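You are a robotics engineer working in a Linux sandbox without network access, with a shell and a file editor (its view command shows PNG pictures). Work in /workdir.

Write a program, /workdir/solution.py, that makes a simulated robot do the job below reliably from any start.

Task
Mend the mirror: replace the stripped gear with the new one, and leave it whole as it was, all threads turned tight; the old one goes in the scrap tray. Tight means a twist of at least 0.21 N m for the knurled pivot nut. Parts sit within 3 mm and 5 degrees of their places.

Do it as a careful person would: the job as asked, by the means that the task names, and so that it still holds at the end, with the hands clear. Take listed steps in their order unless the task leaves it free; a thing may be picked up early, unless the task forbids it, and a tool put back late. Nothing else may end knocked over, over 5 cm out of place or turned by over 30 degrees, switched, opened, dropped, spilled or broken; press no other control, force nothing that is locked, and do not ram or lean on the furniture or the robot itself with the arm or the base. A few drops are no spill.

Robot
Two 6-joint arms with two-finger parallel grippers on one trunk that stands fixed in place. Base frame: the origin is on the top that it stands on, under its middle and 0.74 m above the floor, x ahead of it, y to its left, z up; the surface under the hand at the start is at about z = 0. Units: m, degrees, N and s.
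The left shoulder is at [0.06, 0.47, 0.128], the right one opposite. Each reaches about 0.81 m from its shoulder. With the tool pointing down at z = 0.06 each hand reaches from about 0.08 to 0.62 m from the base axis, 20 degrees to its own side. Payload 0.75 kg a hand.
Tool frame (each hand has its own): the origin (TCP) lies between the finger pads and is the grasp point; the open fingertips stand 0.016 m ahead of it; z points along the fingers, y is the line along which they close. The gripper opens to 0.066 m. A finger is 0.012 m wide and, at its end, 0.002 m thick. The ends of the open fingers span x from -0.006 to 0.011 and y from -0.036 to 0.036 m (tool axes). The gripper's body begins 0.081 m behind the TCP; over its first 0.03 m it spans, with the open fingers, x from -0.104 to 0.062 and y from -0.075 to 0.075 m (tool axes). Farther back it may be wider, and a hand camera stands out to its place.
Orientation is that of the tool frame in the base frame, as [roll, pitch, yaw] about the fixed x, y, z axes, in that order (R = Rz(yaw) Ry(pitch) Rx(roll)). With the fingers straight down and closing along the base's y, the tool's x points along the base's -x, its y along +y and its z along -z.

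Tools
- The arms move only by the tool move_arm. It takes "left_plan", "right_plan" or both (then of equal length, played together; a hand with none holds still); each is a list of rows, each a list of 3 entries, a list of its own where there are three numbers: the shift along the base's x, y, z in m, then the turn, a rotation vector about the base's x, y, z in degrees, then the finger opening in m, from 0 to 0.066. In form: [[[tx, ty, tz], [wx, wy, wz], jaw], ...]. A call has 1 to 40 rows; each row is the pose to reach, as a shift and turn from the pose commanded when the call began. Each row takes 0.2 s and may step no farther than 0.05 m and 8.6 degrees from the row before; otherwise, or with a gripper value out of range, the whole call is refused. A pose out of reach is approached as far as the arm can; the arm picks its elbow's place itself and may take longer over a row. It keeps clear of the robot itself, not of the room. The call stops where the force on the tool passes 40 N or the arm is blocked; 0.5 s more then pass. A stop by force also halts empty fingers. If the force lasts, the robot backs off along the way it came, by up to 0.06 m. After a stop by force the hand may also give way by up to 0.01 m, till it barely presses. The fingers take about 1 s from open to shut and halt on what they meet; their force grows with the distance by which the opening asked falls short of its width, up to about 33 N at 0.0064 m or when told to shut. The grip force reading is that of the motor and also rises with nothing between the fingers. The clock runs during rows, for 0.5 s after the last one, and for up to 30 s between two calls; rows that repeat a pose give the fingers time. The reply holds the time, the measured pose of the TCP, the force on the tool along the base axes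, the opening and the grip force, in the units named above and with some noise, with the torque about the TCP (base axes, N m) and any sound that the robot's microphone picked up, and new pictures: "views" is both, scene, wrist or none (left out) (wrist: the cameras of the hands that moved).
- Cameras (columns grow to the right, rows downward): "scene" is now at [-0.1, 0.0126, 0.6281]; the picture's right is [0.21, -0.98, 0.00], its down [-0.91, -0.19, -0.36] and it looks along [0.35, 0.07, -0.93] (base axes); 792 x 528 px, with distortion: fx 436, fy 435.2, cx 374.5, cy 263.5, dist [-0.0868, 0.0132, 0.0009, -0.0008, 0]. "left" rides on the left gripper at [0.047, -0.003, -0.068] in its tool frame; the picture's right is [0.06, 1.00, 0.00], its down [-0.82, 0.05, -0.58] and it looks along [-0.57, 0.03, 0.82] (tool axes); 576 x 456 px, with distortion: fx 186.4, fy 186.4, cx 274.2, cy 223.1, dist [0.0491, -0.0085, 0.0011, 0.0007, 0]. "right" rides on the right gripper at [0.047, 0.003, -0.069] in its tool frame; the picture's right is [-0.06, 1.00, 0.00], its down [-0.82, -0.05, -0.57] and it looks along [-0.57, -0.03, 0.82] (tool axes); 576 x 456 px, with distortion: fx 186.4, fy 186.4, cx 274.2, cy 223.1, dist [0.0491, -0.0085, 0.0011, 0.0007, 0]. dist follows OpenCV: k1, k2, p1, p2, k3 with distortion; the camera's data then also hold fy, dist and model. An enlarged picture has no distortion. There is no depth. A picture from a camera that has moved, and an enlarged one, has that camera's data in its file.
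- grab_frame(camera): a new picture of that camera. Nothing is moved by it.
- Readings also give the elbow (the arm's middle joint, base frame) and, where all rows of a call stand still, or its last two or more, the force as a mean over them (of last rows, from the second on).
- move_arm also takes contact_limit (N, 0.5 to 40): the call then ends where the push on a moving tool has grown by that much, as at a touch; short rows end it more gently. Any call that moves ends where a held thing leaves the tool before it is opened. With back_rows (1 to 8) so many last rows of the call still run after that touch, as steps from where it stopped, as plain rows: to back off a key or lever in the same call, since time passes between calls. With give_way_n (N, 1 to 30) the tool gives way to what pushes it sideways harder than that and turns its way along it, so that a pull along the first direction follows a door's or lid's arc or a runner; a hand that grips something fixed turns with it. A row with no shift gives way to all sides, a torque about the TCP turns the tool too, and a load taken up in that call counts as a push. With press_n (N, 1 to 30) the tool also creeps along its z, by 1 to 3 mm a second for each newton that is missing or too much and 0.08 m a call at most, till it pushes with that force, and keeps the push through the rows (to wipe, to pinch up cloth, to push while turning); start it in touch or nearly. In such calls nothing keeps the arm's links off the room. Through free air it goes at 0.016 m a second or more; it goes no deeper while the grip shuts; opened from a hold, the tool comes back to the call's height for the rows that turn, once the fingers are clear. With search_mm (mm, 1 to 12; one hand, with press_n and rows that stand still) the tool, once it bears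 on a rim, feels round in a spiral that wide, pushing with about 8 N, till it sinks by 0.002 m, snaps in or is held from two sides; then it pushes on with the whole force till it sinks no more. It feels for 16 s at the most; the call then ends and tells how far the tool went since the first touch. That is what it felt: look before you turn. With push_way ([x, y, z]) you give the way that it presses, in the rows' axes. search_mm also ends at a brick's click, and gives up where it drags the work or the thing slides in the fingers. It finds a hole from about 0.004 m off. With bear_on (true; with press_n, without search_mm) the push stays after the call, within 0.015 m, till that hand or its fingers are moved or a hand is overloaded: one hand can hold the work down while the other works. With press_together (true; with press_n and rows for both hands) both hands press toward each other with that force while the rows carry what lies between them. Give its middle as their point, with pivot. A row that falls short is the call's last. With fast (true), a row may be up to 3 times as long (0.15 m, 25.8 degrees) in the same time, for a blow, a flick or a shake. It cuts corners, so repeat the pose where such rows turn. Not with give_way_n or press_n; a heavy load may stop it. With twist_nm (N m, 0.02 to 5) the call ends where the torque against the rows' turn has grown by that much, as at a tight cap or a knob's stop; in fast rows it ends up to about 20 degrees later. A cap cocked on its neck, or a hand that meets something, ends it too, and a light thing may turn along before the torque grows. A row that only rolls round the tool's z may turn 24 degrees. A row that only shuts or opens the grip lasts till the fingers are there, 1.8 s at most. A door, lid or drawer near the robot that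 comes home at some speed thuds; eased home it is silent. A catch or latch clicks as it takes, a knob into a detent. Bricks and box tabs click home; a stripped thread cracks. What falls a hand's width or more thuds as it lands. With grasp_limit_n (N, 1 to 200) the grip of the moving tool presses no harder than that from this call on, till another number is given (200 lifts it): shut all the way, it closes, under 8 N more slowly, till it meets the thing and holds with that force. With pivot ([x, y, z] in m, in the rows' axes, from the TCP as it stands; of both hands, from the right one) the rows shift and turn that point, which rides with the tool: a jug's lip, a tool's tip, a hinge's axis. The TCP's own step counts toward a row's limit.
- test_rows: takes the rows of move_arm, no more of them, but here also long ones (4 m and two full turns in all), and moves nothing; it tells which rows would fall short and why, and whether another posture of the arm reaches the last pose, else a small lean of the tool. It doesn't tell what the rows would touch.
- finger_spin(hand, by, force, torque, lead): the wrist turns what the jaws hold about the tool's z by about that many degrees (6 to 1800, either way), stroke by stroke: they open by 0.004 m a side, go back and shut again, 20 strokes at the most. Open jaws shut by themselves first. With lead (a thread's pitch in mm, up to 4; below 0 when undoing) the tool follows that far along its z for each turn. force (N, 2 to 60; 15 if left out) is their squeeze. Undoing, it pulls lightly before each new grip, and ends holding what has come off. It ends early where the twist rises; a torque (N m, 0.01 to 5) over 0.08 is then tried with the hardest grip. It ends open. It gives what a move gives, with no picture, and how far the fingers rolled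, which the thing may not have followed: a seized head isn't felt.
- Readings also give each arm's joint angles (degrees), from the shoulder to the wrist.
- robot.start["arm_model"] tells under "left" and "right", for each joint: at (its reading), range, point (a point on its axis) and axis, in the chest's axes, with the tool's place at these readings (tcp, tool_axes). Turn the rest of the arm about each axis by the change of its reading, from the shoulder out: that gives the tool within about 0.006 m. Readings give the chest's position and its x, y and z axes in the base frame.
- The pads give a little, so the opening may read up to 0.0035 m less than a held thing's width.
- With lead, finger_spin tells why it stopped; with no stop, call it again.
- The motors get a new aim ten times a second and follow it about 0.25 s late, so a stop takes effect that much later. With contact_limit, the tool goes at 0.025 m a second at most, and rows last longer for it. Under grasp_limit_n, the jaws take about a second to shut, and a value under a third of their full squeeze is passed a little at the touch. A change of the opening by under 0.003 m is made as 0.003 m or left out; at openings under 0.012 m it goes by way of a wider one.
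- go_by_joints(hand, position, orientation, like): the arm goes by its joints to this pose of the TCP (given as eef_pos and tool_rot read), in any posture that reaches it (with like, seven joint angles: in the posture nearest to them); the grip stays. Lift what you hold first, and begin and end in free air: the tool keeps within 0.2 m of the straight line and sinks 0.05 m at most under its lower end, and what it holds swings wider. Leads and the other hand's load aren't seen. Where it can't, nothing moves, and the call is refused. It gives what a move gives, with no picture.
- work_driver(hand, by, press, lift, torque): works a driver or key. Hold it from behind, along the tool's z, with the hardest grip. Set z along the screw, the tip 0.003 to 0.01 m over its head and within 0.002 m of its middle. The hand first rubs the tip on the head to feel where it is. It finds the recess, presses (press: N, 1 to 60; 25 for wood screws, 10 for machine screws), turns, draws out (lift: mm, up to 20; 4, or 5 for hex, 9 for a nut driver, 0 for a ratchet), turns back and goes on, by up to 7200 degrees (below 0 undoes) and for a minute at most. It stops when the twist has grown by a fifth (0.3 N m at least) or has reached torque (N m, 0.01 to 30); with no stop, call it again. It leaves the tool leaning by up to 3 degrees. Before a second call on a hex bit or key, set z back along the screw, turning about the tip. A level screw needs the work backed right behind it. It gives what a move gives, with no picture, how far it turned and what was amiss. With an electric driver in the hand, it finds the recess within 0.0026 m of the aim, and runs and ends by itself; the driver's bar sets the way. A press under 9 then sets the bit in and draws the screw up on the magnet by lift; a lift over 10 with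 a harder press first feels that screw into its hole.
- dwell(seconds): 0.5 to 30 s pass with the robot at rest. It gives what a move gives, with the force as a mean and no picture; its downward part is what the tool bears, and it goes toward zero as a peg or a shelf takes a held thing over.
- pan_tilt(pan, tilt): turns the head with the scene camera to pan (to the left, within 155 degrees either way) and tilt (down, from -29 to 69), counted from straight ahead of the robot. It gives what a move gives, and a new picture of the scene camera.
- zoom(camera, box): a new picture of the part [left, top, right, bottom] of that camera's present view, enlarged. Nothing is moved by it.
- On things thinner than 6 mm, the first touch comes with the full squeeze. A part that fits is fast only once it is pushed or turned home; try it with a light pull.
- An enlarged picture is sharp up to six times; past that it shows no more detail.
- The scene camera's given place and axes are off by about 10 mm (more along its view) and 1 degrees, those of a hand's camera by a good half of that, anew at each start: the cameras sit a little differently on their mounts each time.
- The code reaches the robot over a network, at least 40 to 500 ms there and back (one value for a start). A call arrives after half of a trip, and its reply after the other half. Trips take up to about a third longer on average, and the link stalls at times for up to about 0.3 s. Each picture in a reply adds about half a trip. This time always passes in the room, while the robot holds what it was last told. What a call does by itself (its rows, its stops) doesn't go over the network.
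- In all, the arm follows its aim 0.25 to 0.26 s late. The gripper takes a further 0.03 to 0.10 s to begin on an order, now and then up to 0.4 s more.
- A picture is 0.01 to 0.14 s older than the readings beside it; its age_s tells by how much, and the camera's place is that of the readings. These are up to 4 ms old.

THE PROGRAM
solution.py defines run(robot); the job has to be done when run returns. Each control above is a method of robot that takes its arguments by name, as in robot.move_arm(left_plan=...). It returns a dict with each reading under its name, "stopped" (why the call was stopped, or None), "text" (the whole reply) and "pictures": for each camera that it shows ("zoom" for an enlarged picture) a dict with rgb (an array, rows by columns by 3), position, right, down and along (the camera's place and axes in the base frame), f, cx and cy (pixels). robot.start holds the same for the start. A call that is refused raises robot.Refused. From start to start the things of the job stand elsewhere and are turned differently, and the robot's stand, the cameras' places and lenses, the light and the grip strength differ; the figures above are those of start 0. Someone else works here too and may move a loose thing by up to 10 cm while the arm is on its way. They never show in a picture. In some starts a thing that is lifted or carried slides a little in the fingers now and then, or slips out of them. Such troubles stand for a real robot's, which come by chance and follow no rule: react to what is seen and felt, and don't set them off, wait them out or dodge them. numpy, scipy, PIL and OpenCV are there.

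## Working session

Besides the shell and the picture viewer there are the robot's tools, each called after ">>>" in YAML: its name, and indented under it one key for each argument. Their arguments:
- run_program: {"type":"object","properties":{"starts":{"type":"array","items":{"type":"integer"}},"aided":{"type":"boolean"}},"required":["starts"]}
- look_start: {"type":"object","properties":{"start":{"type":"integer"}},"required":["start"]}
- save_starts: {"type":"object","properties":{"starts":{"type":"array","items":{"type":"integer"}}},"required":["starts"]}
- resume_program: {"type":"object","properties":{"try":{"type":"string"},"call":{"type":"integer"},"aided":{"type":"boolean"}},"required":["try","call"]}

Start 0 reads:
clock: 0.0
left_eef_pos: [0.367, 0.4127, 0.2922]
left_tool_rot: [179.9, -0.8, -180.0]
left_contact_force: [0.4, -0.3, 0.1]
left_ft_torque: [0.02, 0.0, 0.04]
left_finger_gap: 0.0659
left_gripper_force: 0.0
left_joint angles: [10.6, -7.3, 0.0, 86.1, 0.0, 102.1, 10.5]
left_elbow: [0.0801, 0.4659, 0.4329]
right_eef_pos: [0.3007, -0.4704, 0.3256]
right_tool_rot: [-179.9, -0.6, -179.9]
right_contact_force: [-0.1, -0.4, -0.2]
right_ft_torque: [0.01, -0.06, -0.01]
right_finger_gap: 0.0659
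right_gripper_force: 0.1
right_joint angles: [0.0, -19.1, 0.0, 90.8, -0.1, 109.0, -0.2]
right_elbow: [0.0179, -0.4701, 0.4311]
chest position: [0.0002, -0.0001, 0.1278]
chest axes: [[1.0, 0.0, 0.0], [0.0, 1.0, 0.0], [0.0, 0.0, 1.0]]
head pan, tilt: [11.9, 68.8]
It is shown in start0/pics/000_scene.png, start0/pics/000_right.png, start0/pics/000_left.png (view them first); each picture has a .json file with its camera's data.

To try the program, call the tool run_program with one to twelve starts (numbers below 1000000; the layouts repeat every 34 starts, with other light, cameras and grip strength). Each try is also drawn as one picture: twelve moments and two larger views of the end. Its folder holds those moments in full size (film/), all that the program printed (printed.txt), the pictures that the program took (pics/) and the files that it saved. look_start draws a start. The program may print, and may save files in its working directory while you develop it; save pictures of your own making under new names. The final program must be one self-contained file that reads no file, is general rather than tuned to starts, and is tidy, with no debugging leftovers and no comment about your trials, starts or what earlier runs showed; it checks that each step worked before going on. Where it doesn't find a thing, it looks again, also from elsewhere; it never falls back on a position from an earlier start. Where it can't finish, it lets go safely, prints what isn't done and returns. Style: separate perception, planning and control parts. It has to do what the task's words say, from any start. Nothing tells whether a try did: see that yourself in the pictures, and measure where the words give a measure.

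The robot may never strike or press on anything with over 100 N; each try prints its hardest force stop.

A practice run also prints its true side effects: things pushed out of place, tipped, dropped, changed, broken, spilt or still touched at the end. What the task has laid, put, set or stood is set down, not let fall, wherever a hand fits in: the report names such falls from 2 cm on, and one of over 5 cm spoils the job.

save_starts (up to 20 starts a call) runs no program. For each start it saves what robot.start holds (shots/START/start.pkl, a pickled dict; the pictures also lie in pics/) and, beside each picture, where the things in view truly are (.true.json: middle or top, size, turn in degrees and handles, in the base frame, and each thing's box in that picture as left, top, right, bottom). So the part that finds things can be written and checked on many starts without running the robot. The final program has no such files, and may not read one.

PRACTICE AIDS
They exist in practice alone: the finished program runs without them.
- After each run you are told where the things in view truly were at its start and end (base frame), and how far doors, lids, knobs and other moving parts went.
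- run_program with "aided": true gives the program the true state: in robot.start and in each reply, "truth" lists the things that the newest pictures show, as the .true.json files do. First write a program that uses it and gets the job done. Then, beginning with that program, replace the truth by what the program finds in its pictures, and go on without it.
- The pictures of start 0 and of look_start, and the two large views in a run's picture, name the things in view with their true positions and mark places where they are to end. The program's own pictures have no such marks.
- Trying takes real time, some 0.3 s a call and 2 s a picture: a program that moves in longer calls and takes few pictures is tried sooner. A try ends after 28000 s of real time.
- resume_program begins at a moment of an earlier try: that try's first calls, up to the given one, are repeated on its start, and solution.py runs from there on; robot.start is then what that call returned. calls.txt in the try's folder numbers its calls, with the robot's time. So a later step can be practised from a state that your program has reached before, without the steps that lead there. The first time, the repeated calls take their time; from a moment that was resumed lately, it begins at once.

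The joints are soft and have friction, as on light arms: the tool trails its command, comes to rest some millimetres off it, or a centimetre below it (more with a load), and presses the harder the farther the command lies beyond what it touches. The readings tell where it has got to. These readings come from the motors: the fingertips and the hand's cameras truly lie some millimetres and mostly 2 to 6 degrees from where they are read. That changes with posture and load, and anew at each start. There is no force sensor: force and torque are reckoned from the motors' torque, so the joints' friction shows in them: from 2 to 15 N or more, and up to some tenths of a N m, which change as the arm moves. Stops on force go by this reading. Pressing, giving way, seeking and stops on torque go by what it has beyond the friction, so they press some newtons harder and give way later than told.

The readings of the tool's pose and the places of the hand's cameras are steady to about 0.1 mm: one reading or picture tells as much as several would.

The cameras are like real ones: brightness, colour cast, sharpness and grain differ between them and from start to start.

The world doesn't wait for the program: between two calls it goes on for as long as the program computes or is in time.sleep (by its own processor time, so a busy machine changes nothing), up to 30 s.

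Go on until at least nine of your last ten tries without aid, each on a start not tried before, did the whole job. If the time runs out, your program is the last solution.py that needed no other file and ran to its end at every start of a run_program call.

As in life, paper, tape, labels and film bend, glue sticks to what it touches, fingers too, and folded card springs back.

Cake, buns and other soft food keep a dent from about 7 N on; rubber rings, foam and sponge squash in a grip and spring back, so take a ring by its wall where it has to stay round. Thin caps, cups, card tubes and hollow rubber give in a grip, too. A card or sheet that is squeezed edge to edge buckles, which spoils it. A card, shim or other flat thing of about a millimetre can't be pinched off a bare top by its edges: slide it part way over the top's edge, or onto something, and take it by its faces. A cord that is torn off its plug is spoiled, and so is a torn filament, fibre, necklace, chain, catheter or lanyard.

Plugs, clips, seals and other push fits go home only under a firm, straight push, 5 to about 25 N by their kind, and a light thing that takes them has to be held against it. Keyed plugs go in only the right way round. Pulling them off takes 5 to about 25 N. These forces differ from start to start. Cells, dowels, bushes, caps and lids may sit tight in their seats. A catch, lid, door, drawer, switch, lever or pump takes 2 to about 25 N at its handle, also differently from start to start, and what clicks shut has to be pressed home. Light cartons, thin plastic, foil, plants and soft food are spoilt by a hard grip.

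```bash
cd /workdir; ls -laR . | head -50; cat start0/pics/*.json; nproc; free -g; python3 -c "import numpy, scipy, cv2, PIL; print(numpy.__version__, scipy.__version__, cv2.__version__, PIL.__version__)"; python3 --version; pip list 2>/dev/null
```

```text
.:
total 16
drwxr-xr-x  4 agent agent 4096 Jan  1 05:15 .
drwxr-xr-x 22 root  root  4096 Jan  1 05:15 ..
drwxr-xr-x  2 agent agent 4096 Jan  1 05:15 pics
drwxr-xr-x  3 agent agent 4096 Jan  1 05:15 start0

./pics:
total 8
drwxr-xr-x 2 agent agent 4096 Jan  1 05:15 .
drwxr-xr-x 4 agent agent 4096 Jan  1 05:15 ..

./start0:
total 12
drwxr-xr-x 3 agent agent 4096 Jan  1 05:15 .
drwxr-xr-x 4 agent agent 4096 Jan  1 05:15 ..
drwxr-xr-x 2 agent agent 4096 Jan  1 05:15 pics

./start0/pics:
total 1064
drwxr-xr-x 2 agent agent   4096 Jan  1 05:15 .
drwxr-xr-x 3 agent agent   4096 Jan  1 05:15 ..
-rw-r--r-- 1 agent agent    275 Jan  1  1970 000_left.json
-rw-r--r-- 1 agent agent 261715 Jan  1  1970 000_left.png
-rw-r--r-- 1 agent agent    278 Jan  1  1970 000_right.json
-rw-r--r-- 1 agent agent 302167 Jan  1  1970 000_right.png
-rw-r--r-- 1 agent agent    274 Jan  1  1970 000_scene.json
-rw-r--r-- 1 agent agent 500905 Jan  1  1970 000_scene.png
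{"position": [0.3205, 0.4098, 0.3613], "right": [-0.0602, 0.9982, 0.0024], "down": [0.8235, 0.0482, 0.5653], "along": [0.5641, 0.036, -0.8249], "f": 186.4, "cx": 274.2, "cy": 223.1, "fy": 186.4, "dist": [0.0491, -0.0085, 0.0011, 0.0007, 0], "model": "radial", "age_s": 0.035}{"position": [0.2553, -0.4667, 0.3942], "right": [0.0565, 0.9983, -0.0033], "down": [0.8221, -0.0447, 0.5675], "along": [0.5665, -0.0348, -0.8234], "f": 186.4, "cx": 274.2, "cy": 223.1, "fy": 186.4, "dist": [0.0491, -0.0085, 0.0011, 0.0007, 0], "model": "radial", "age_s": 0.05}{"position": [-0.1, 0.0126, 0.6281], "right": [0.2056, -0.9786, 0.0], "down": [-0.9121, -0.1916, -0.3624], "along": [0.3546, 0.0745, -0.932], "f": 436.0, "cx": 374.5, "cy": 263.5, "fy": 435.2, "dist": [-0.0868, 0.0132, 0.0009, -0.0008, 0], "model": "radial", "age_s": 0.023}2
               total        used        free      shared  buff/cache   available
Mem:               3           0           3           0           0           3
Swap:              0           0           0
2.3.5 1.16.1 4.12.0 12.3.0
Python 3.13.15
```

View /workdir/start0/pics/000_scene.png

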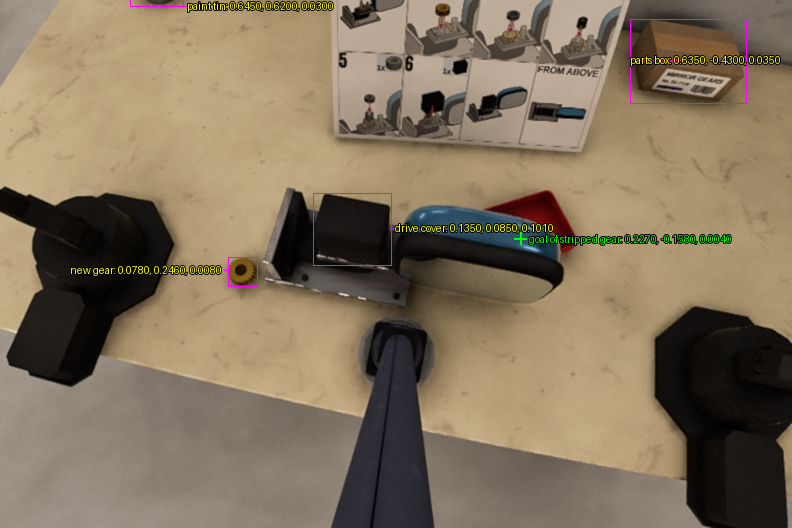

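View /workdir/start0/pics/000_right.png

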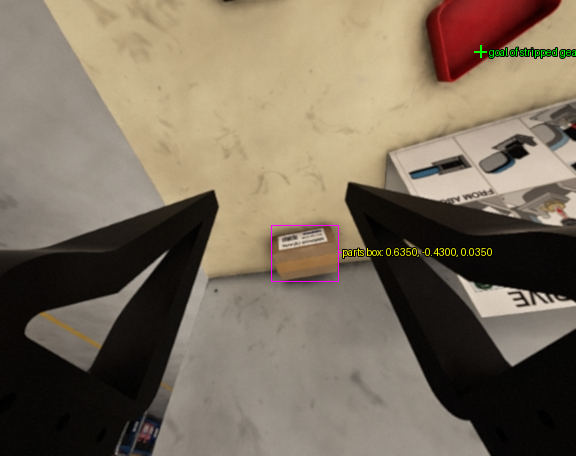

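View /workdir/start0/pics/000_left.png

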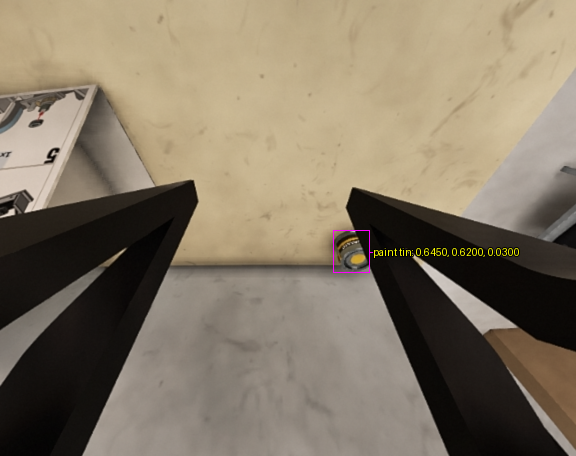

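>>> save_starts:
  starts: [0,1,2,3,4,5,6,7,8,9,10,11,12,13,14,15,16,17,18,19]

```text
shots/0: start.pkl, pics/000_scene.true.json, pics/000_right.true.json, pics/000_left.true.json
shots/1: start.pkl, pics/000_scene.true.json, pics/000_right.true.json, pics/000_left.true.json
shots/2: start.pkl, pics/000_scene.true.json, pics/000_right.true.json, pics/000_left.true.json
shots/3: start.pkl, pics/000_scene.true.json, pics/000_right.true.json, pics/000_left.true.json
shots/4: start.pkl, pics/000_scene.true.json, pics/000_right.true.json, pics/000_left.true.json
shots/5: start.pkl, pics/000_scene.true.json, pics/000_right.true.json, pics/000_left.true.json
shots/6: start.pkl, pics/000_scene.true.json, pics/000_right.true.json, pics/000_left.true.json
shots/7: start.pkl, pics/000_scene.true.json, pics/000_right.true.json, pics/000_left.true.json
shots/8: start.pkl, pics/000_scene.true.json, pics/000_right.true.json, pics/000_left.true.json
shots/9: start.pkl, pics/000_scene.true.json, pics/000_right.true.json, pics/000_left.true.json
shots/10: start.pkl, pics/000_scene.true.json, pics/000_right.true.json, pics/000_left.true.json
shots/11: start.pkl, pics/000_scene.true.json, pics/000_right.true.json, pics/000_left.true.json
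shots/12: start.pkl, pics/000_scene.true.json, pics/000_right.true.json, pics/000_left.true.json
shots/13: start.pkl, pics/000_scene.true.json, pics/000_right.true.json, pics/000_left.true.json
shots/14: start.pkl, pics/000_scene.true.json, pics/000_right.true.json, pics/000_left.true.json
shots/15: start.pkl, pics/000_scene.true.json, pics/000_right.true.json, pics/000_left.true.json
shots/16: start.pkl, pics/000_scene.true.json, pics/000_right.true.json, pics/000_left.true.json
shots/17: start.pkl, pics/000_scene.true.json, pics/000_right.true.json, pics/000_left.true.json
shots/18: start.pkl, pics/000_scene.true.json, pics/000_right.true.json, pics/000_left.true.json
shots/19: start.pkl, pics/000_scene.true.json, pics/000_right.true.json, pics/000_left.true.json
```

```bash
cd /workdir; cat > solution.py <<'EOF'
import numpy as np
from PIL import Image
def run(robot):
    print({k:v for k,v in robot.start.items() if k!='pictures'})
    r=robot.pan_tilt(pan=0,tilt=45)
    print(r['text'])
    print({k:v for k,v in r.items() if k!='pictures'})
    p=r['pictures']['scene']
    print({k:v for k,v in p.items() if k!='rgb'})
    for box in ([260,120,560,320],[260,120,410,220],[410,120,560,220],[260,220,410,320],[410,220,560,320]):
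        r=robot.zoom(camera='scene',box=box)
        p=r['pictures']['zoom']
        print(r['text'],{k:v for k,v in p.items() if k!='rgb'},p['rgb'].shape)
    r=robot.pan_tilt(pan=0,tilt=69)
    r=robot.zoom(camera='scene',box=[150,150,450,350])
    print([a for a in dir(robot) if not a.startswith('_')])
EOF
```

```text
(no output)
```

>>> run_program:
  starts: [0]
  aided: true

```text
start 0: the program ran to its end; ended at 4 s after 8 calls; force stops 0; side effects: none; picture: runs/002_start0/film.png
truly, at the start (base frame, m): new gear middle [0.078, 0.246, 0.008], turned -74.0 degrees; drive cover middle [0.135, 0.085, 0.101], turned -90.0 degrees; scrap top [0.227, -0.158, 0.004], turned -59.0 degrees; paint tin middle [0.645, 0.62, 0.03], turned -84.0 degrees; parts box middle [0.635, -0.43, 0.035], turned -85.0 degrees
truly, at the end (base frame, m): new gear middle [0.078, 0.246, 0.008], turned -74.0 degrees; drive cover middle [0.135, 0.085, 0.101], turned -90.0 degrees; scrap top [0.227, -0.158, 0.004], turned -59.0 degrees; paint tin middle [0.645, 0.62, 0.03], turned -84.0 degrees; parts box middle [0.635, -0.43, 0.035], turned -85.0 degrees
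 'drive cover', 'centre': [0.135, 0.085, 0.101], 'size': [0.086, 0.056, 0.077], 'yaw': -90.0, 'tilt': 0, 'foot_top_z': [0.062, 0.14]}, {'name': 'scrap', 'top': [0.227, -0.158, 0.004], 'size': [0.124, 0.094], 'yaw': -59.0}, {'name': 'paint tin', 'centre': [0.645, 0.62, 0.03], 'size': [0.08, 0.08, 0.06], 'yaw': -84.0, 'tilt': 0, 'foot_top_z': [0.0, 0.06]}, {'name': 'parts box', 'centre': [0.635, -0.43, 0.035], 'size': [0.16, 0.11, 0.07], 'yaw': -85.0, 'tilt': 0, 'foot_top_z': [0.0, 0.07]}]}
{'position': array([-6.810e-02, -1.000e-04,  6.602e-01]), 'right': array([-2.e-04, -1.e+00,  0.e+00]), 'down': array([-7.084e-01,  1.000e-04, -7.058e-01]), 'along': array([ 7.058e-01, -1.000e-04, -7.084e-01]), 'f': 436.0, 'cx': 374.5, 'cy': 263.5, 'fy': 435.2, 'dist': array([-0.0868,  0.0132,  0.0009, -0.0008,  0.    ]), 'model': 'radial', 'age_s': 0.031}
2.55 times; it has an f, cx and cy of its own {'position': array([-6.810e-02, -1.000e-04,  6.602e-01]), 'right': array([-2.e-04, -1.e+00,  0.e+00]), 'down': array([-7.084e-01,  1.000e-04, -7.058e-01]), 'along': array([ 7.058e-01, -1.000e-04, -7.084e-01]), 'f': 1111.9, 'cx': 301.0, 'cy': 376.8, 'age_s': 0.031} (524, 792, 3)
5.11 times; it has an f, cx and cy of its own {'position': array([-6.810e-02, -1.000e-04,  6.602e-01]), 'right': array([-2.e-04, -1.e+00,  0.e+00]), 'down': array([-7.084e-01,  2.000e-04, -7.059e-01]), 'along': array([ 7.059e-01, -2.000e-04, -7.084e-01]), 'f': 2226.9, 'cx': 600.8, 'cy': 746.4, 'age_s': 0.038} (524, 792, 3)
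5.03 times; it has an f, cx and cy of its own {'position': array([-6.810e-02, -1.000e-04,  6.602e-01]), 'right': array([-2.e-04, -1.e+00,  0.e+00]), 'down': array([-7.084e-01,  2.000e-04, -7.059e-01]), 'along': array([ 7.059e-01, -2.000e-04, -7.084e-01]), 'f': 2192.1, 'cx': -172.8, 'cy': 743.0, 'age_s': 0.025} (524, 792, 3)
5.19 times; it has an f, cx and cy of its own {'position': array([-6.810e-02, -1.000e-04,  6.602e-01]), 'right': array([-2.e-04, -1.e+00,  0.e+00]), 'down': array([-7.084e-01,  2.000e-04, -7.059e-01]), 'along': array([ 7.059e-01, -2.000e-04, -7.084e-01]), 'f': 2264.9, 'cx': 602.8, 'cy': 228.0, 'age_s': 0.035} (524, 792, 3)
5.13 times; it has an f, cx and cy of its own {'position': array([-6.810e-02, -1.000e-04,  6.602e-01]), 'right': array([-2.e-04, -1.e+00,  0.e+00]), 'down': array([-7.084e-01,  2.000e-04, -7.059e-01]), 'along': array([ 7.059e-01, -2.000e-04, -7.084e-01]), 'f': 2237.4, 'cx': -179.9, 'cy': 228.2, 'age_s': 0.045} (524, 792, 3)
['Refused', 'start']
```

```bash
cd /workdir; ls -R runs | head -50; cat runs/002_start0/printed.txt | head -c 9000; cat runs/002_start0/calls.txt; cat shots/0/pics/*.true.json
```

```text
runs:
002_start0

runs/002_start0:
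calls.txt
film
film.png
pics
printed.txt
solution.py

runs/002_start0/film:
00_0s.png
01_0s.png
02_1s.png
03_1s.png
04_1s.png
05_1s.png
06_3s.png
07_3s.png
08_3s.png
09_3s.png
10_4s.png
11_4s.png

runs/002_start0/pics:
000_left.json
000_left.png
000_right.json
000_right.png
000_scene.json
000_scene.png
001_scene.json
001_scene.png
002_zoom.json
002_zoom.png
003_zoom.json
003_zoom.png
004_zoom.json
004_zoom.png
005_zoom.json
005_zoom.png
006_zoom.json
006_zoom.png
007_scene.json
007_scene.png
008_zoom.json
008_zoom.png
{'stopped': None, 'text': 'clock: 0.0\nleft_eef_pos: [0.367, 0.4127, 0.2922]\nleft_tool_rot: [179.9, -0.8, -180.0]\nleft_contact_force: [0.4, -0.3, 0.1]\nleft_ft_torque: [0.02, 0.0, 0.04]\nleft_finger_gap: 0.0659\nleft_gripper_force: 0.0\nleft_joint angles: [10.6, -7.3, 0.0, 86.1, 0.0, 102.1, 10.5]\nleft_elbow: [0.0801, 0.4659, 0.4329]\nright_eef_pos: [0.3007, -0.4704, 0.3256]\nright_tool_rot: [-179.9, -0.6, -179.9]\nright_contact_force: [-0.1, -0.4, -0.2]\nright_ft_torque: [0.01, -0.06, -0.01]\nright_finger_gap: 0.0659\nright_gripper_force: 0.1\nright_joint angles: [0.0, -19.1, 0.0, 90.8, -0.1, 109.0, -0.2]\nright_elbow: [0.0179, -0.4701, 0.4311]\nchest position: [0.0002, -0.0001, 0.1278]\nchest axes: [[1.0, 0.0, 0.0], [0.0, 1.0, 0.0], [0.0, 0.0, 1.0]]\nhead pan, tilt: [11.9, 68.8]', 'clock': 0.0, 'left_eef_pos': [0.367, 0.4127, 0.2922], 'left_tool_rot': [179.9, -0.8, -180.0], 'left_contact_force': [0.4, -0.3, 0.1], 'left_ft_torque': [0.02, 0.0, 0.04], 'left_finger_gap': 0.0659, 'left_gripper_force': 0.0, 'left_joint angles': [10.6, -7.3, 0.0, 86.1, 0.0, 102.1, 10.5], 'left_elbow': [0.0801, 0.4659, 0.4329], 'right_eef_pos': [0.3007, -0.4704, 0.3256], 'right_tool_rot': [-179.9, -0.6, -179.9], 'right_contact_force': [-0.1, -0.4, -0.2], 'right_ft_torque': [0.01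, -0.06, -0.01], 'right_finger_gap': 0.0659, 'right_gripper_force': 0.1, 'right_joint angles': [0.0, -19.1, 0.0, 90.8, -0.1, 109.0, -0.2], 'right_elbow': [0.0179, -0.4701, 0.4311], 'chest position': [0.0002, -0.0001, 0.1278], 'chest axes': [[1.0, 0.0, 0.0], [0.0, 1.0, 0.0], [0.0, 0.0, 1.0]], 'head pan, tilt': [11.9, 68.8], 'truth': [{'name': 'new gear', 'centre': [0.078, 0.246, 0.008], 'size': [0.04, 0.04, 0.015], 'yaw': -74.0, 'tilt': 0, 'foot_top_z': [0.0, 0.015]}, {'name': 'drive cover', 'centre': [0.135, 0.085, 0.101], 'size': [0.086, 0.056, 0.077], 'yaw': -90.0, 'tilt': 0, 'foot_top_z': [0.062, 0.14]}, {'name': 'scrap', 'top': [0.227, -0.158, 0.004], 'size': [0.124, 0.094], 'yaw': -59.0}, {'name': 'paint tin', 'centre': [0.645, 0.62, 0.03], 'size': [0.08, 0.08, 0.06], 'yaw': -84.0, 'tilt': 0, 'foot_top_z': [0.0, 0.06]}, {'name': 'parts box', 'centre': [0.635, -0.43, 0.035], 'size': [0.16, 0.11, 0.07], 'yaw': -85.0, 'tilt': 0, 'foot_top_z': [0.0, 0.07]}], 'arm_model': {'left': {'at': [10.57, -7.33, 0.01, 86.07, 0.01, 102.1, 10.51], 'range': [[-175.0, 175.0], [-104.0, 70.0], [0.0, 0.0], [2.0, 178.0], [-175.0, 175.0], [-105.0, 126.0], [-175.0, 175.0]], 'point': [[0.06, 0.47, -0.048], [0.06, 0.47, 0.0], [0.06, 0.47, 0.0], [0.0804, 0.4662, 0.3052], [0.2732, 0.4302, 0.3443], [0.3696, 0.4122, 0.3638], [0.3681, 0.4125, 0.2591]], 'axis': [[0.0, 0.0, -1.0], [0.1834, 0.983, 0.0], [0.0, 0.0, 0.0], [0.1834, 0.983, 0.0], [-0.9641, 0.1799, -0.1954], [0.1835, 0.983, -0.0001], [0.0143, -0.0025, 0.9999]], 'slides': [False, False, False, False, False, False, False], 'tcp': [0.3669, 0.4127, 0.1641], 'tool_axes': [[-0.9999, 0.0003, 0.0135], [0.0003, 1.0, 0.0025], [-0.0135, 0.0025, -0.9999]]}, 'right': {'at': [0.03, -19.14, 0.0, 90.84, -0.14, 108.96, -0.2], 'range': [[-175.0, 175.0], [-104.0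, 70.0], [0.0, 0.0], [2.0, 178.0], [-175.0, 175.0], [-105.0, 126.0], [-175.0, 175.0]], 'point': [[0.06, -0.47, -0.048], [0.06, -0.47, 0.0], [0.06, -0.47, 0.0], [0.0179, -0.47, 0.303], [0.2078, -0.4699, 0.3658], [0.3027, -0.4699, 0.3972], [0.3015, -0.4701, 0.2924]], 'axis': [[0.0, 0.0, 1.0], [-0.0005, 1.0, 0.0], [0.0, 0.0, 0.0], [-0.0005, 1.0, 0.0], [0.9494, 0.0005, 0.314], [0.0003, 1.0, -0.0023], [-0.0115, -0.0023, -0.9999]], 'slides': [False, False, False, False, False, False, False], 'tcp': [0.3005, -0.4703, 0.1974], 'tool_axes': [[-0.9999, -0.0024, 0.0107], [-0.0024, 1.0, -0.0023], [-0.0107, -0.0023, -0.9999]]}}}
clock: 1.3
left_eef_pos: [0.367, 0.4127, 0.2921]
left_tool_rot: [179.9, -0.8, -180.0]
left_contact_force: [1.3, 0.0, 0.8]
left_ft_torque: [0.08, 0.16, -0.02]
left_finger_gap: 0.0659
left_gripper_force: 0.0
left_joint angles: [10.6, -7.3, 0.0, 86.1, 0.0, 102.1, 10.5]
left_elbow: [0.0801, 0.4659, 0.4329]
right_eef_pos: [0.3007, -0.4704, 0.3257]
right_tool_rot: [-179.9, -0.6, -179.9]
right_contact_force: [-2.0, -0.7, -2.0]
right_ft_torque: [-0.03, -0.2, -0.01]
right_finger_gap: 0.0659
right_gripper_force: 0.1
right_joint angles: [0.0, -19.1, 0.0, 90.8, -0.1, 109.0, -0.2]
right_elbow: [0.0179, -0.4701, 0.4311]
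chest position: [0.0002, -0.0001, 0.1278]
chest axes: [[1.0, 0.0, 0.0], [0.0, 1.0, 0.0], [0.0, 0.0, 1.0]]
head pan, tilt: [0.0, 45.1]
{'stopped': None, 'text': 'clock: 1.3\nleft_eef_pos: [0.367, 0.4127, 0.2921]\nleft_tool_rot: [179.9, -0.8, -180.0]\nleft_contact_force: [1.3, 0.0, 0.8]\nleft_ft_torque: [0.08, 0.16, -0.02]\nleft_finger_gap: 0.0659\nleft_gripper_force: 0.0\nleft_joint angles: [10.6, -7.3, 0.0, 86.1, 0.0, 102.1, 10.5]\nleft_elbow: [0.0801, 0.4659, 0.4329]\nright_eef_pos: [0.3007, -0.4704, 0.3257]\nright_tool_rot: [-179.9, -0.6, -179.9]\nright_contact_force: [-2.0, -0.7, -2.0]\nright_ft_torque: [-0.03, -0.2, -0.01]\nright_finger_gap: 0.0659\nright_gripper_force: 0.1\nright_joint angles: [0.0, -19.1, 0.0, 90.8, -0.1, 109.0, -0.2]\nright_elbow: [0.0179, -0.4701, 0.4311]\nchest position: [0.0002, -0.0001, 0.1278]\nchest axes: [[1.0, 0.0, 0.0], [0.0, 1.0, 0.0], [0.0, 0.0, 1.0]]\nhead pan, tilt: [0.0, 45.1]', 'clock': 1.3, 'left_eef_pos': [0.367, 0.4127, 0.2921], 'left_tool_rot': [179.9, -0.8, -180.0], 'left_contact_force': [1.3, 0.0, 0.8], 'left_ft_torque': [0.08, 0.16, -0.02], 'left_finger_gap': 0.0659, 'left_gripper_force': 0.0, 'left_joint angles': [10.6, -7.3, 0.0, 86.1, 0.0, 102.1, 10.5], 'left_elbow': [0.0801, 0.4659, 0.4329], 'right_eef_pos': [0.3007, -0.4704, 0.3257], 'right_tool_rot': [-179.9, -0.6, -179.9], 'right_contact_force': [-2.0, -0.7, -2.0], 'right_ft_torque': [-0.03, -0.2, -0.01], 'right_finger_gap': 0.0659, 'right_gripper_force': 0.1, 'right_joint angles': [0.0, -19.1, 0.0, 90.8, -0.1, 109.0, -0.2], 'right_elbow': [0.0179, -0.4701, 0.4311], 'chest position': [0.0002, -0.0001, 0.1278], 'chest axes': [[1.0, 0.0, 0.0], [0.0, 1.0, 0.0], [0.0, 0.0, 1.0]], 'head pan, tilt': [0.0, 45.1], 'truth': [{'name': 'new gear', 'centre': [0.078, 0.246, 0.008],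 'size': [0.04, 0.04, 0.015], 'yaw': -74.0, 'tilt': 0, 'foot_top_z': [0.0, 0.015]}, {'name': 'drive cover', 'centre': [0.135, 0.085, 0.101], 'size': [0.086, 0.056, 0.077], 'yaw': -90.0, 'tilt': 0, 'foot_top_z': [0.062, 0.14]}, {'name': 'scrap', 'top': [0.227, -0.158, 0.004], 'size': [0.124, 0.094], 'yaw': -59.0}, {'name': 'paint tin', 'centre': [0.645, 0.62, 0.03], 'size': [0.08, 0.08, 0.06], 'yaw': -84.0, 'tilt': 0, 'foot_top_z': [0.0, 0.06]}, {'name': 'parts box', 'centre': [0.635, -0.43, 0.035], 'size': [0.16, 0.11, 0.07], 'yaw': -85.0, 'tilt': 0, 'foot_top_z': [0.0, 0.07]}]}
{'position': array([-6.810e-02, -1.000e-04,  6.602e-01]), 'right': array([-2.e-04, -1.e+00,  0.e+00]), 'down': array([-7.084e-01,  1.000e-04, -7.058e-01]), 'along': array([ 7.058e-01, -1.000e-04, -7.084e-01]), 'f': 436.0, 'cx': 374.5, 'cy': 263.5, 'fy': 435.2, 'dist': array([-0.0868,  0.0132,  0.0009, -0.0008,  0.    ]), 'model': 'radial', 'age_s': 0.031}
2.55 times; it has an f, cx and cy of its own {'position': array([-6.810e-02, -1.000e-04,  6.602e-01]), 'right': array([-2.e-04, -1.e+00,  0.e+00]), 'down': array([-7.084e-01,  1.000e-04, -7.058e-01]), 'along': array([ 7.058e-01, -1.000e-04, -7.084e-01]), 'f': 1111.9, 'cx': 301.0, 'cy': 376.8, 'age_s': 0.031} (524, 792, 3)
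5.11 times; it has an f, cx and cy of its own {'position': array([-6.810e-02, -1.000e-04,  6.602e-01]), 'right': array([-2.e-04, -1.e+00,  0.e+00]), 'down': array([-7.084e-01,  2.000e-04, -7.059e-01]), 'along': array([ 7.059e-01, -2.000e-04, -7.084e-01]), 'f': 2226.9, 'cx': 600.8, 'cy': 746.4, 'age_s': 0.038} (524, 792, 3)
5.03 times; it has an f, cx and cy of its own {'position': array([-6.810e-02, -1.000e-04,  6.602e-01]), 'right': array([-2.e-04, -1.e+00,  0.e+00]), 'down': array([-7.084e-01,  2.000e-04, -7.059e-01]), 'along': array([ 7.059e-01, -2.000e-04, -7.084e-01]), 'f': 2192.1, 'cx': -172.8, 'cy': 743.0, 'age_s': 0.025} (524, 792, 3)
5.19 times; it has an f, cx and cy of its own {'position': array([-6.810e-02, -1.000e-04,  6.602e-01]), 'right': array([-2.e-04, -1.e+00,  0.e+00]), 'down': array([-7.084e-01,  2.000e-04, -7.059e-01]), 'along': array([ 7.059e-01, -2.000e-04, -7.084e-01]), 'f': 2264.9, 'cx': 602.8, 'cy': 228.0, 'age_s': 0.035} (524, 792, 3)
5.13 times; it has an f, cx and cy of its own {'position': array([-6.810e-02, -1.000e-04,  6.602e-01]), 'right': array([-2.e-04, -1.e+00,  0.e+00]), 'down': array([-7.084e-01,  2.000e-04, -7.059e-01]), 'along': array([ 7.059e-01, -2.000e-04, -7.084e-01]), 'f': 2237.4, 'cx': -179.9, 'cy': 228.2, 'age_s': 0.045} (524, 792, 3)
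['Refused', 'start']
1 1.3 s pan_tilt
2 1.4 s zoom
3 1.6 s zoom
4 1.7 s zoom
5 1.8 s zoom
6 1.9 s zoom
7 3.3 s pan_tilt
8 3.5 s zoom
{"time_s": 0.0, "things": [{"name": "new gear", "centre": [0.078, 0.246, 0.008], "size": [0.04, 0.04, 0.015], "yaw": -74.0, "tilt": 0, "foot_top_z": [0.0, 0.015]}, {"name": "drive cover", "centre": [0.135, 0.085, 0.101], "size": [0.086, 0.056, 0.077], "yaw": -90.0, "tilt": 0, "foot_top_z": [0.062, 0.14]}, {"name": "scrap", "top": [0.227, -0.158, 0.004], "size": [0.124, 0.094], "yaw": -59.0}, {"name": "paint tin", "centre": [0.645, 0.62, 0.03], "size": [0.08, 0.08, 0.06], "yaw": -84.0, "tilt": 0, "foot_top_z": [0.0, 0.06], "box": [333, 230, 369, 272]}, {"name": "parts box", "centre": [0.635, -0.43, 0.035], "size": [0.16, 0.11, 0.07], "yaw": -85.0, "tilt": 0, "foot_top_z": [0.0, 0.07]}]}{"time_s": 0.0, "things": [{"name": "new gear", "centre": [0.078, 0.246, 0.008], "size": [0.04, 0.04, 0.015], "yaw": -74.0, "tilt": 0, "foot_top_z": [0.0, 0.015]}, {"name": "drive cover", "centre": [0.135, 0.085, 0.101], "size": [0.086, 0.056, 0.077], "yaw": -90.0, "tilt": 0, "foot_top_z": [0.062, 0.14]}, {"name": "scrap", "top": [0.227, -0.158, 0.004], "size": [0.124, 0.094], "yaw": -59.0}, {"name": "paint tin", "centre": [0.645, 0.62, 0.03], "size": [0.08, 0.08, 0.06], "yaw": -84.0, "tilt": 0, "foot_top_z": [0.0, 0.06]}, {"name": "parts box", "centre": [0.635, -0.43, 0.035], "size": [0.16, 0.11, 0.07], "yaw": -85.0, "tilt": 0, "foot_top_z": [0.0, 0.07], "box": [271, 225, 338, 281]}]}{"time_s": 0.0, "things": [{"name": "new gear", "centre": [0.078, 0.246, 0.008], "size": [0.04, 0.04, 0.015], "yaw": -74.0, "tilt": 0, "foot_top_z": [0.0, 0.015], "box": [228, 257, 257, 286]}, {"name": "drive cover", "centre": [0.135, 0.085, 0.101], "size": [0.086, 0.056, 0.077],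 "yaw": -90.0, "tilt": 0, "foot_top_z": [0.062, 0.14], "box": [313, 193, 391, 265]}, {"name": "scrap", "top": [0.227, -0.158, 0.004], "size": [0.124, 0.094], "yaw": -59.0}, {"name": "paint tin", "centre": [0.645, 0.62, 0.03], "size": [0.08, 0.08, 0.06], "yaw": -84.0, "tilt": 0, "foot_top_z": [0.0, 0.06], "box": [130, -31, 183, 6]}, {"name": "parts box", "centre": [0.635, -0.43, 0.035], "size": [0.16, 0.11, 0.07], "yaw": -85.0, "tilt": 0, "foot_top_z": [0.0, 0.07], "box": [630, 19, 746, 103]}]}
```

View /workdir/runs/002_start0/film.png

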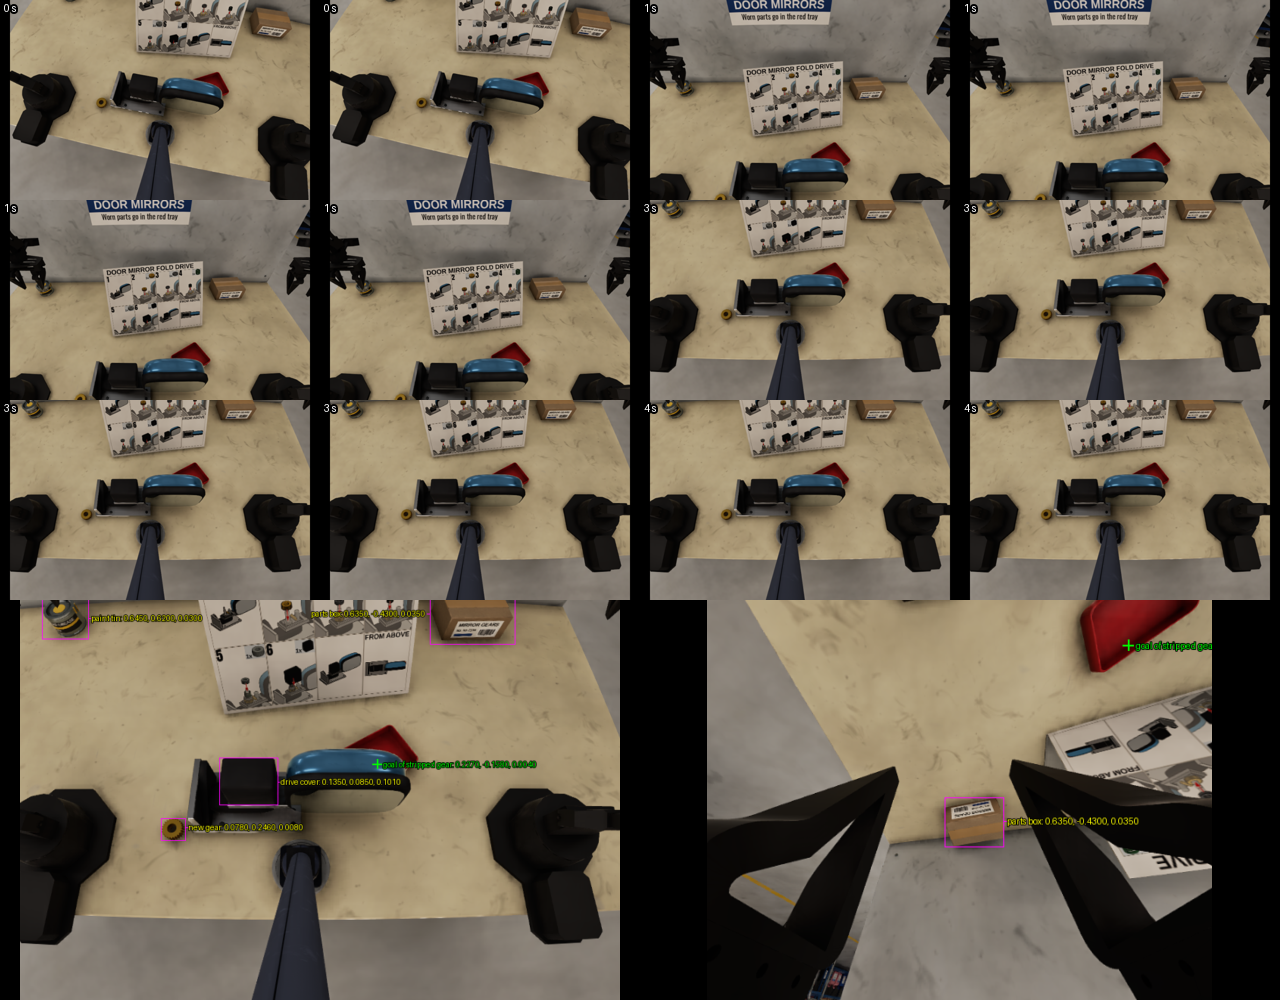

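View /workdir/runs/002_start0/pics/002_zoom.png

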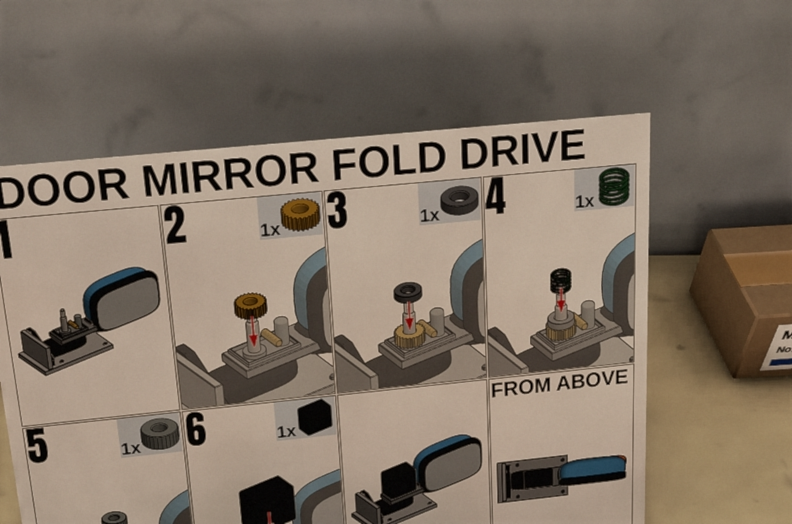

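View /workdir/runs/002_start0/pics/008_zoom.png

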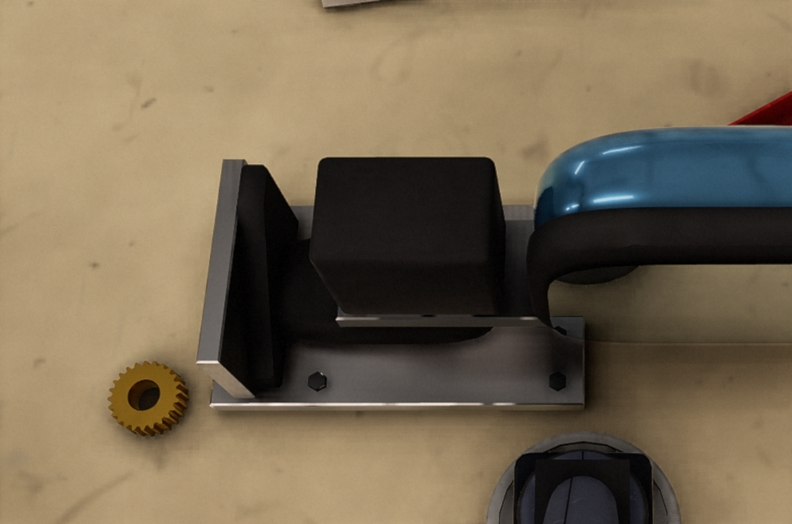

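```bash
cd /workdir; cat > /tmp/a.py <<'EOF'
import pickle, json, numpy as np
from PIL import Image
ims=[]
for s in range(20):
    d=pickle.load(open(f'shots/{s}/start.pkl','rb'))
    t=json.load(open(f'shots/{s}/pics/000_scene.true.json'))['things']
    print(s, d['left_eef_pos'],d['right_eef_pos'],d['head pan, tilt'], d['chest position'], d['arm_model']['left']['point'][1])
    for x in t:
        if x['name'] in('paint tin','parts box'): continue
        print('    ',x['name'],x.get('centre',x.get('top')),x['size'],x['yaw'],x.get('foot_top_z'))
    ims.append(Image.fromarray(d['pictures']['scene']['rgb']))
for k in range(2):
    W=Image.new('RGB',(528*3,352*4))
    for i,im in enumerate(ims[k*10:k*10+10]):
        W.paste(im.resize((528,352)),((i%3)*528,(i//3)*352))
    W.save(f'/tmp/m{k}.png')
EOF
python3 /tmp/a.py
```

```text
0 [0.367, 0.4127, 0.2922] [0.3007, -0.4704, 0.3256] [11.9, 68.8] [0.0002, -0.0001, 0.1278] [0.06, 0.47, 0.0]
     new gear [0.078, 0.246, 0.008] [0.04, 0.04, 0.015] -74.0 [0.0, 0.015]
     drive cover [0.135, 0.085, 0.101] [0.086, 0.056, 0.077] -90.0 [0.062, 0.14]
     scrap [0.227, -0.158, 0.004] [0.124, 0.094] -59.0 None
1 [0.2907, 0.2017, 0.2916] [0.3005, -0.4699, 0.3248] [-4.9, 68.8] [0.0001, 0.0001, 0.1282] [0.06, 0.47, 0.0]
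     new gear [0.274, 0.071, 0.008] [0.04, 0.04, 0.015] -25.0 [0.0, 0.015]
     drive cover [0.135, 0.085, 0.101] [0.086, 0.056, 0.077] -90.0 [0.062, 0.14]
     scrap [0.121, -0.213, 0.004] [0.124, 0.094] -113.0 None
     leaflet [0.509, 0.172, 0.133] [0.42, 0.193, 0.265] -74.0 [0.0, 0.265]
     scrap tray [0.121, -0.213, 0.014] [0.13, 0.1, 0.028] -113.0 [0.0, 0.028]
2 [0.3965, 0.4709, 0.2869] [0.2793, -0.2166, 0.2917] [3.7, 68.8] [-0.0, -0.0001, 0.128] [0.06, 0.47, 0.0]
     new gear [0.051, 0.201, 0.008] [0.04, 0.04, 0.015] 133.0 [0.0, 0.015]
     drive cover [0.135, -0.015, 0.101] [0.086, 0.056, 0.077] -90.0 [0.062, 0.14]
     scrap [0.245, -0.322, 0.004] [0.124, 0.094] -58.0 None
     scrap tray [0.245, -0.322, 0.014] [0.13, 0.1, 0.028] -58.0 [0.0, 0.028]
     leaflet [0.36, 0.06, 0.133] [0.42, 0.193, 0.265] -75.0 [0.0, 0.265]
3 [0.3429, 0.396, 0.2927] [0.3007, -0.4699, 0.3253] [-6.4, 64.3] [0.0, -0.0001, 0.1281] [0.06, 0.47, 0.0]
     new gear [0.193, 0.251, 0.008] [0.04, 0.04, 0.015] 107.0 [0.0, 0.015]
     drive cover [0.135, 0.085, 0.101] [0.086, 0.056, 0.077] -90.0 [0.062, 0.14]
     scrap [0.256, -0.154, 0.004] [0.124, 0.094] -88.0 None
4 [0.3734, 0.4668, 0.2922] [0.3008, -0.4701, 0.325] [5.8, 68.8] [0.0001, -0.0001, 0.128] [0.06, 0.47, 0.0]
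     new gear [0.036, 0.257, 0.008] [0.04, 0.04, 0.015] -169.0 [0.0, 0.015]
     drive cover [0.135, 0.085, 0.101] [0.086, 0.056, 0.077] -90.0 [0.062, 0.14]
     scrap [0.042, -0.235, 0.004] [0.124, 0.094] -127.0 None
5 [0.3968, 0.4697, 0.2867] [0.314, -0.3427, 0.2925] [-1.4, 59.8] [0.0001, -0.0002, 0.1278] [0.06, 0.47, 0.0]
     new gear [0.135, -0.347, 0.008] [0.04, 0.04, 0.015] 78.0 [0.0, 0.015]
     drive cover [0.165, -0.135, 0.101] [0.086, 0.056, 0.077] 90.0 [0.062, 0.14]
     scrap [0.111, 0.131, 0.004] [0.124, 0.094] 118.0 None
6 [0.3007, 0.4704, 0.3248] [0.2693, -0.3198, 0.3525] [3.5, 68.8] [0.0, -0.0, 0.128] [0.06, 0.47, 0.0]
     new gear [0.092, -0.332, 0.008] [0.04, 0.04, 0.015] -130.0 [0.0, 0.015]
     drive cover [0.165, -0.085, 0.101] [0.086, 0.056, 0.077] 90.0 [0.062, 0.14]
     scrap [0.191, 0.214, 0.004] [0.124, 0.094] 119.0 None
     scrap tray [0.191, 0.214, 0.014] [0.13, 0.1, 0.028] 119.0 [0.0, 0.028]
7 [0.2735, 0.3174, 0.3468] [0.3008, -0.4694, 0.3251] [-18.4, 68.8] [0.0001, 0.0001, 0.1279] [0.06, 0.47, 0.0]
     new gear [0.022, 0.25, 0.008] [0.04, 0.04, 0.015] 7.0 [0.0, 0.015]
     drive cover [0.135, 0.085, 0.101] [0.086, 0.056, 0.077] -90.0 [0.062, 0.14]
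     scrap [0.008, -0.208, 0.004] [0.124, 0.094] -93.0 None
     leaflet [0.451, 0.155, 0.133] [0.42, 0.193, 0.265] -102.0 [0.0, 0.265]
8 [0.2967, 0.2954, 0.3309] [0.3008, -0.4702, 0.3254] [-10.2, 61.3] [-0.0001, 0.0001, 0.128] [0.06, 0.47, 0.0]
     new gear [0.046, 0.266, 0.008] [0.04, 0.04, 0.015] 71.0 [0.0, 0.015]
     drive cover [0.135, 0.085, 0.101] [0.086, 0.056, 0.077] -90.0 [0.062, 0.14]
     scrap [0.254, -0.197, 0.004] [0.124, 0.094] -125.0 None
     leaflet [0.365, 0.161, 0.133] [0.42, 0.193, 0.265] -71.0 [0.0, 0.265]
     scrap tray [0.254, -0.197, 0.014] [0.13, 0.1, 0.028] -125.0 [0.0, 0.028]
9 [0.3127, 0.3257, 0.2929] [0.3005, -0.47, 0.3251] [-14.2, 58.9] [-0.0, 0.0001, 0.128] [0.06, 0.47, 0.0]
     new gear [0.202, 0.24, 0.008] [0.04, 0.04, 0.015] -84.0 [0.0, 0.015]
     drive cover [0.135, 0.085, 0.101] [0.086, 0.056, 0.077] -90.0 [0.062, 0.14]
     scrap [0.077, -0.231, 0.004] [0.124, 0.094] -97.0 None
     leaflet [0.368, 0.119, 0.133] [0.42, 0.193, 0.265] -89.0 [0.0, 0.265]
10 [0.273, 0.0934, 0.2912] [0.3027, -0.1824, 0.32] [0.6, 68.8] [0.0001, -0.0, 0.1281] [0.06, 0.47, 0.0]
     new gear [0.05, -0.22, 0.008] [0.04, 0.04, 0.015] 73.0 [0.0, 0.015]
     drive cover [0.115, -0.035, 0.101] [0.086, 0.056, 0.077] 90.0 [0.062, 0.14]
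     scrap [0.228, 0.267, 0.004] [0.124, 0.094] 109.0 None
     scrap tray [0.228, 0.267, 0.014] [0.13, 0.1, 0.028] 109.0 [0.0, 0.028]
11 [0.3968, 0.4704, 0.2862] [0.3489, -0.3132, 0.2922] [6.5, 59.1] [-0.0002, -0.0001, 0.1281] [0.06, 0.47, 0.0]
     new gear [0.331, -0.145, 0.008] [0.04, 0.04, 0.015] 112.0 [0.0, 0.015]
     drive cover [0.215, -0.135, 0.101] [0.086, 0.056, 0.077] 90.0 [0.062, 0.14]
     scrap [0.14, 0.223, 0.004] [0.124, 0.094] 59.0 None
12 [0.2527, 0.3343, 0.3511] [0.3004, -0.4702, 0.325] [6.1, 68.8] [0.0001, -0.0001, 0.128] [0.06, 0.47, 0.0]
     new gear [0.046, 0.147, 0.008] [0.04, 0.04, 0.015] -4.0 [0.0, 0.015]
     drive cover [0.135, 0.185, 0.101] [0.086, 0.056, 0.077] -90.0 [0.062, 0.14]
     scrap [0.141, -0.206, 0.004] [0.124, 0.094] -101.0 None
     leaflet [0.467, 0.255, 0.133] [0.42, 0.193, 0.265] -75.0 [0.0, 0.265]
     scrap tray [0.141, -0.206, 0.014] [0.13, 0.1, 0.028] -101.0 [0.0, 0.028]
13 [0.3124, 0.3141, 0.2928] [0.3005, -0.4697, 0.325] [15.0, 67.9] [-0.0001, 0.0001, 0.1279] [0.06, 0.47, 0.0]
     new gear [0.072, 0.251, 0.008] [0.04, 0.04, 0.015] -59.0 [0.0, 0.015]
     drive cover [0.135, 0.085, 0.101] [0.086, 0.056, 0.077] -90.0 [0.062, 0.14]
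     scrap [0.127, -0.229, 0.004] [0.124, 0.094] -115.0 None
     leaflet [0.43, 0.05, 0.133] [0.42, 0.193, 0.265] -73.0 [0.0, 0.265]
     scrap tray [0.127, -0.229, 0.014] [0.13, 0.1, 0.028] -115.0 [0.0, 0.028]
14 [0.2683, 0.1057, 0.2914] [0.3003, -0.1856, 0.292] [10.1, 64.2] [-0.0, -0.0, 0.128] [0.06, 0.47, 0.0]
     new gear [0.273, 0.048, 0.008] [0.04, 0.04, 0.015] -29.0 [0.0, 0.015]
     drive cover [0.165, -0.085, 0.101] [0.086, 0.056, 0.077] 90.0 [0.062, 0.14]
     scrap [0.119, 0.241, 0.004] [0.124, 0.094] 66.0 None
     scrap tray [0.119, 0.241, 0.014] [0.13, 0.1, 0.028] 66.0 [0.0, 0.028]
15 [0.2753, 0.0862, 0.2914] [0.2844, -0.21, 0.2923] [-1.8, 68.5] [-0.0, 0.0, 0.1281] [0.06, 0.47, 0.0]
     new gear [0.201, 0.241, 0.008] [0.04, 0.04, 0.015] 35.0 [0.0, 0.015]
     drive cover [0.135, -0.015, 0.101] [0.086, 0.056, 0.077] -90.0 [0.062, 0.14]
     scrap [0.068, -0.271, 0.004] [0.124, 0.094] -107.0 None
     leaflet [0.428, -0.083, 0.133] [0.42, 0.193, 0.265] -73.0 [0.0, 0.265]
     scrap tray [0.068, -0.271, 0.014] [0.13, 0.1, 0.028] -107.0 [0.0, 0.028]
16 [0.3007, 0.47, 0.3246] [0.2974, -0.3612, 0.328] [1.9, 62.2] [-0.0001, 0.0002, 0.1281] [0.06, 0.47, 0.0]
     new gear [0.252, -0.404, 0.008] [0.04, 0.04, 0.015] 66.0 [0.0, 0.015]
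     drive cover [0.215, -0.135, 0.101] [0.086, 0.056, 0.077] 90.0 [0.062, 0.14]
     scrap [0.141, 0.27, 0.004] [0.124, 0.094] 112.0 None
     scrap tray [0.141, 0.27, 0.014] [0.13, 0.1, 0.028] 112.0 [0.0, 0.028]
17 [0.3001, 0.4697, 0.3247] [0.2782, -0.3126, 0.3217] [15.0, 67.5] [0.0002, 0.0, 0.128] [0.06, 0.47, 0.0]
     new gear [0.288, -0.309, 0.008] [0.04, 0.04, 0.015] 2.0 [0.0, 0.015]
     drive cover [0.165, -0.085, 0.101] [0.086, 0.056, 0.077] 90.0 [0.062, 0.14]
     scrap [0.06, 0.265, 0.004] [0.124, 0.094] 73.0 None
     scrap tray [0.06, 0.265, 0.014] [0.13, 0.1, 0.028] 73.0 [0.0, 0.028]
18 [0.2445, 0.3392, 0.3594] [0.3008, -0.4694, 0.3248] [-9.6, 59.7] [0.0001, -0.0002, 0.1281] [0.06, 0.47, 0.0]
     new gear [0.18, 0.366, 0.008] [0.04, 0.04, 0.015] -35.0 [0.0, 0.015]
     drive cover [0.135, 0.085, 0.101] [0.086, 0.056, 0.077] -90.0 [0.062, 0.14]
     scrap [0.061, -0.199, 0.004] [0.124, 0.094] -108.0 None
     leaflet [0.357, 0.126, 0.133] [0.42, 0.193, 0.265] -83.0 [0.0, 0.265]
19 [0.3008, 0.4698, 0.3248] [0.2892, -0.3033, 0.3487] [-14.1, 68.8] [0.0001, 0.0002, 0.128] [0.06, 0.47, 0.0]
     new gear [0.257, -0.347, 0.008] [0.04, 0.04, 0.015] -174.0 [0.0, 0.015]
     drive cover [0.165, -0.235, 0.101] [0.086, 0.056, 0.077] 90.0 [0.062, 0.14]
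     scrap [0.126, 0.136, 0.004] [0.124, 0.094] 91.0 None
```

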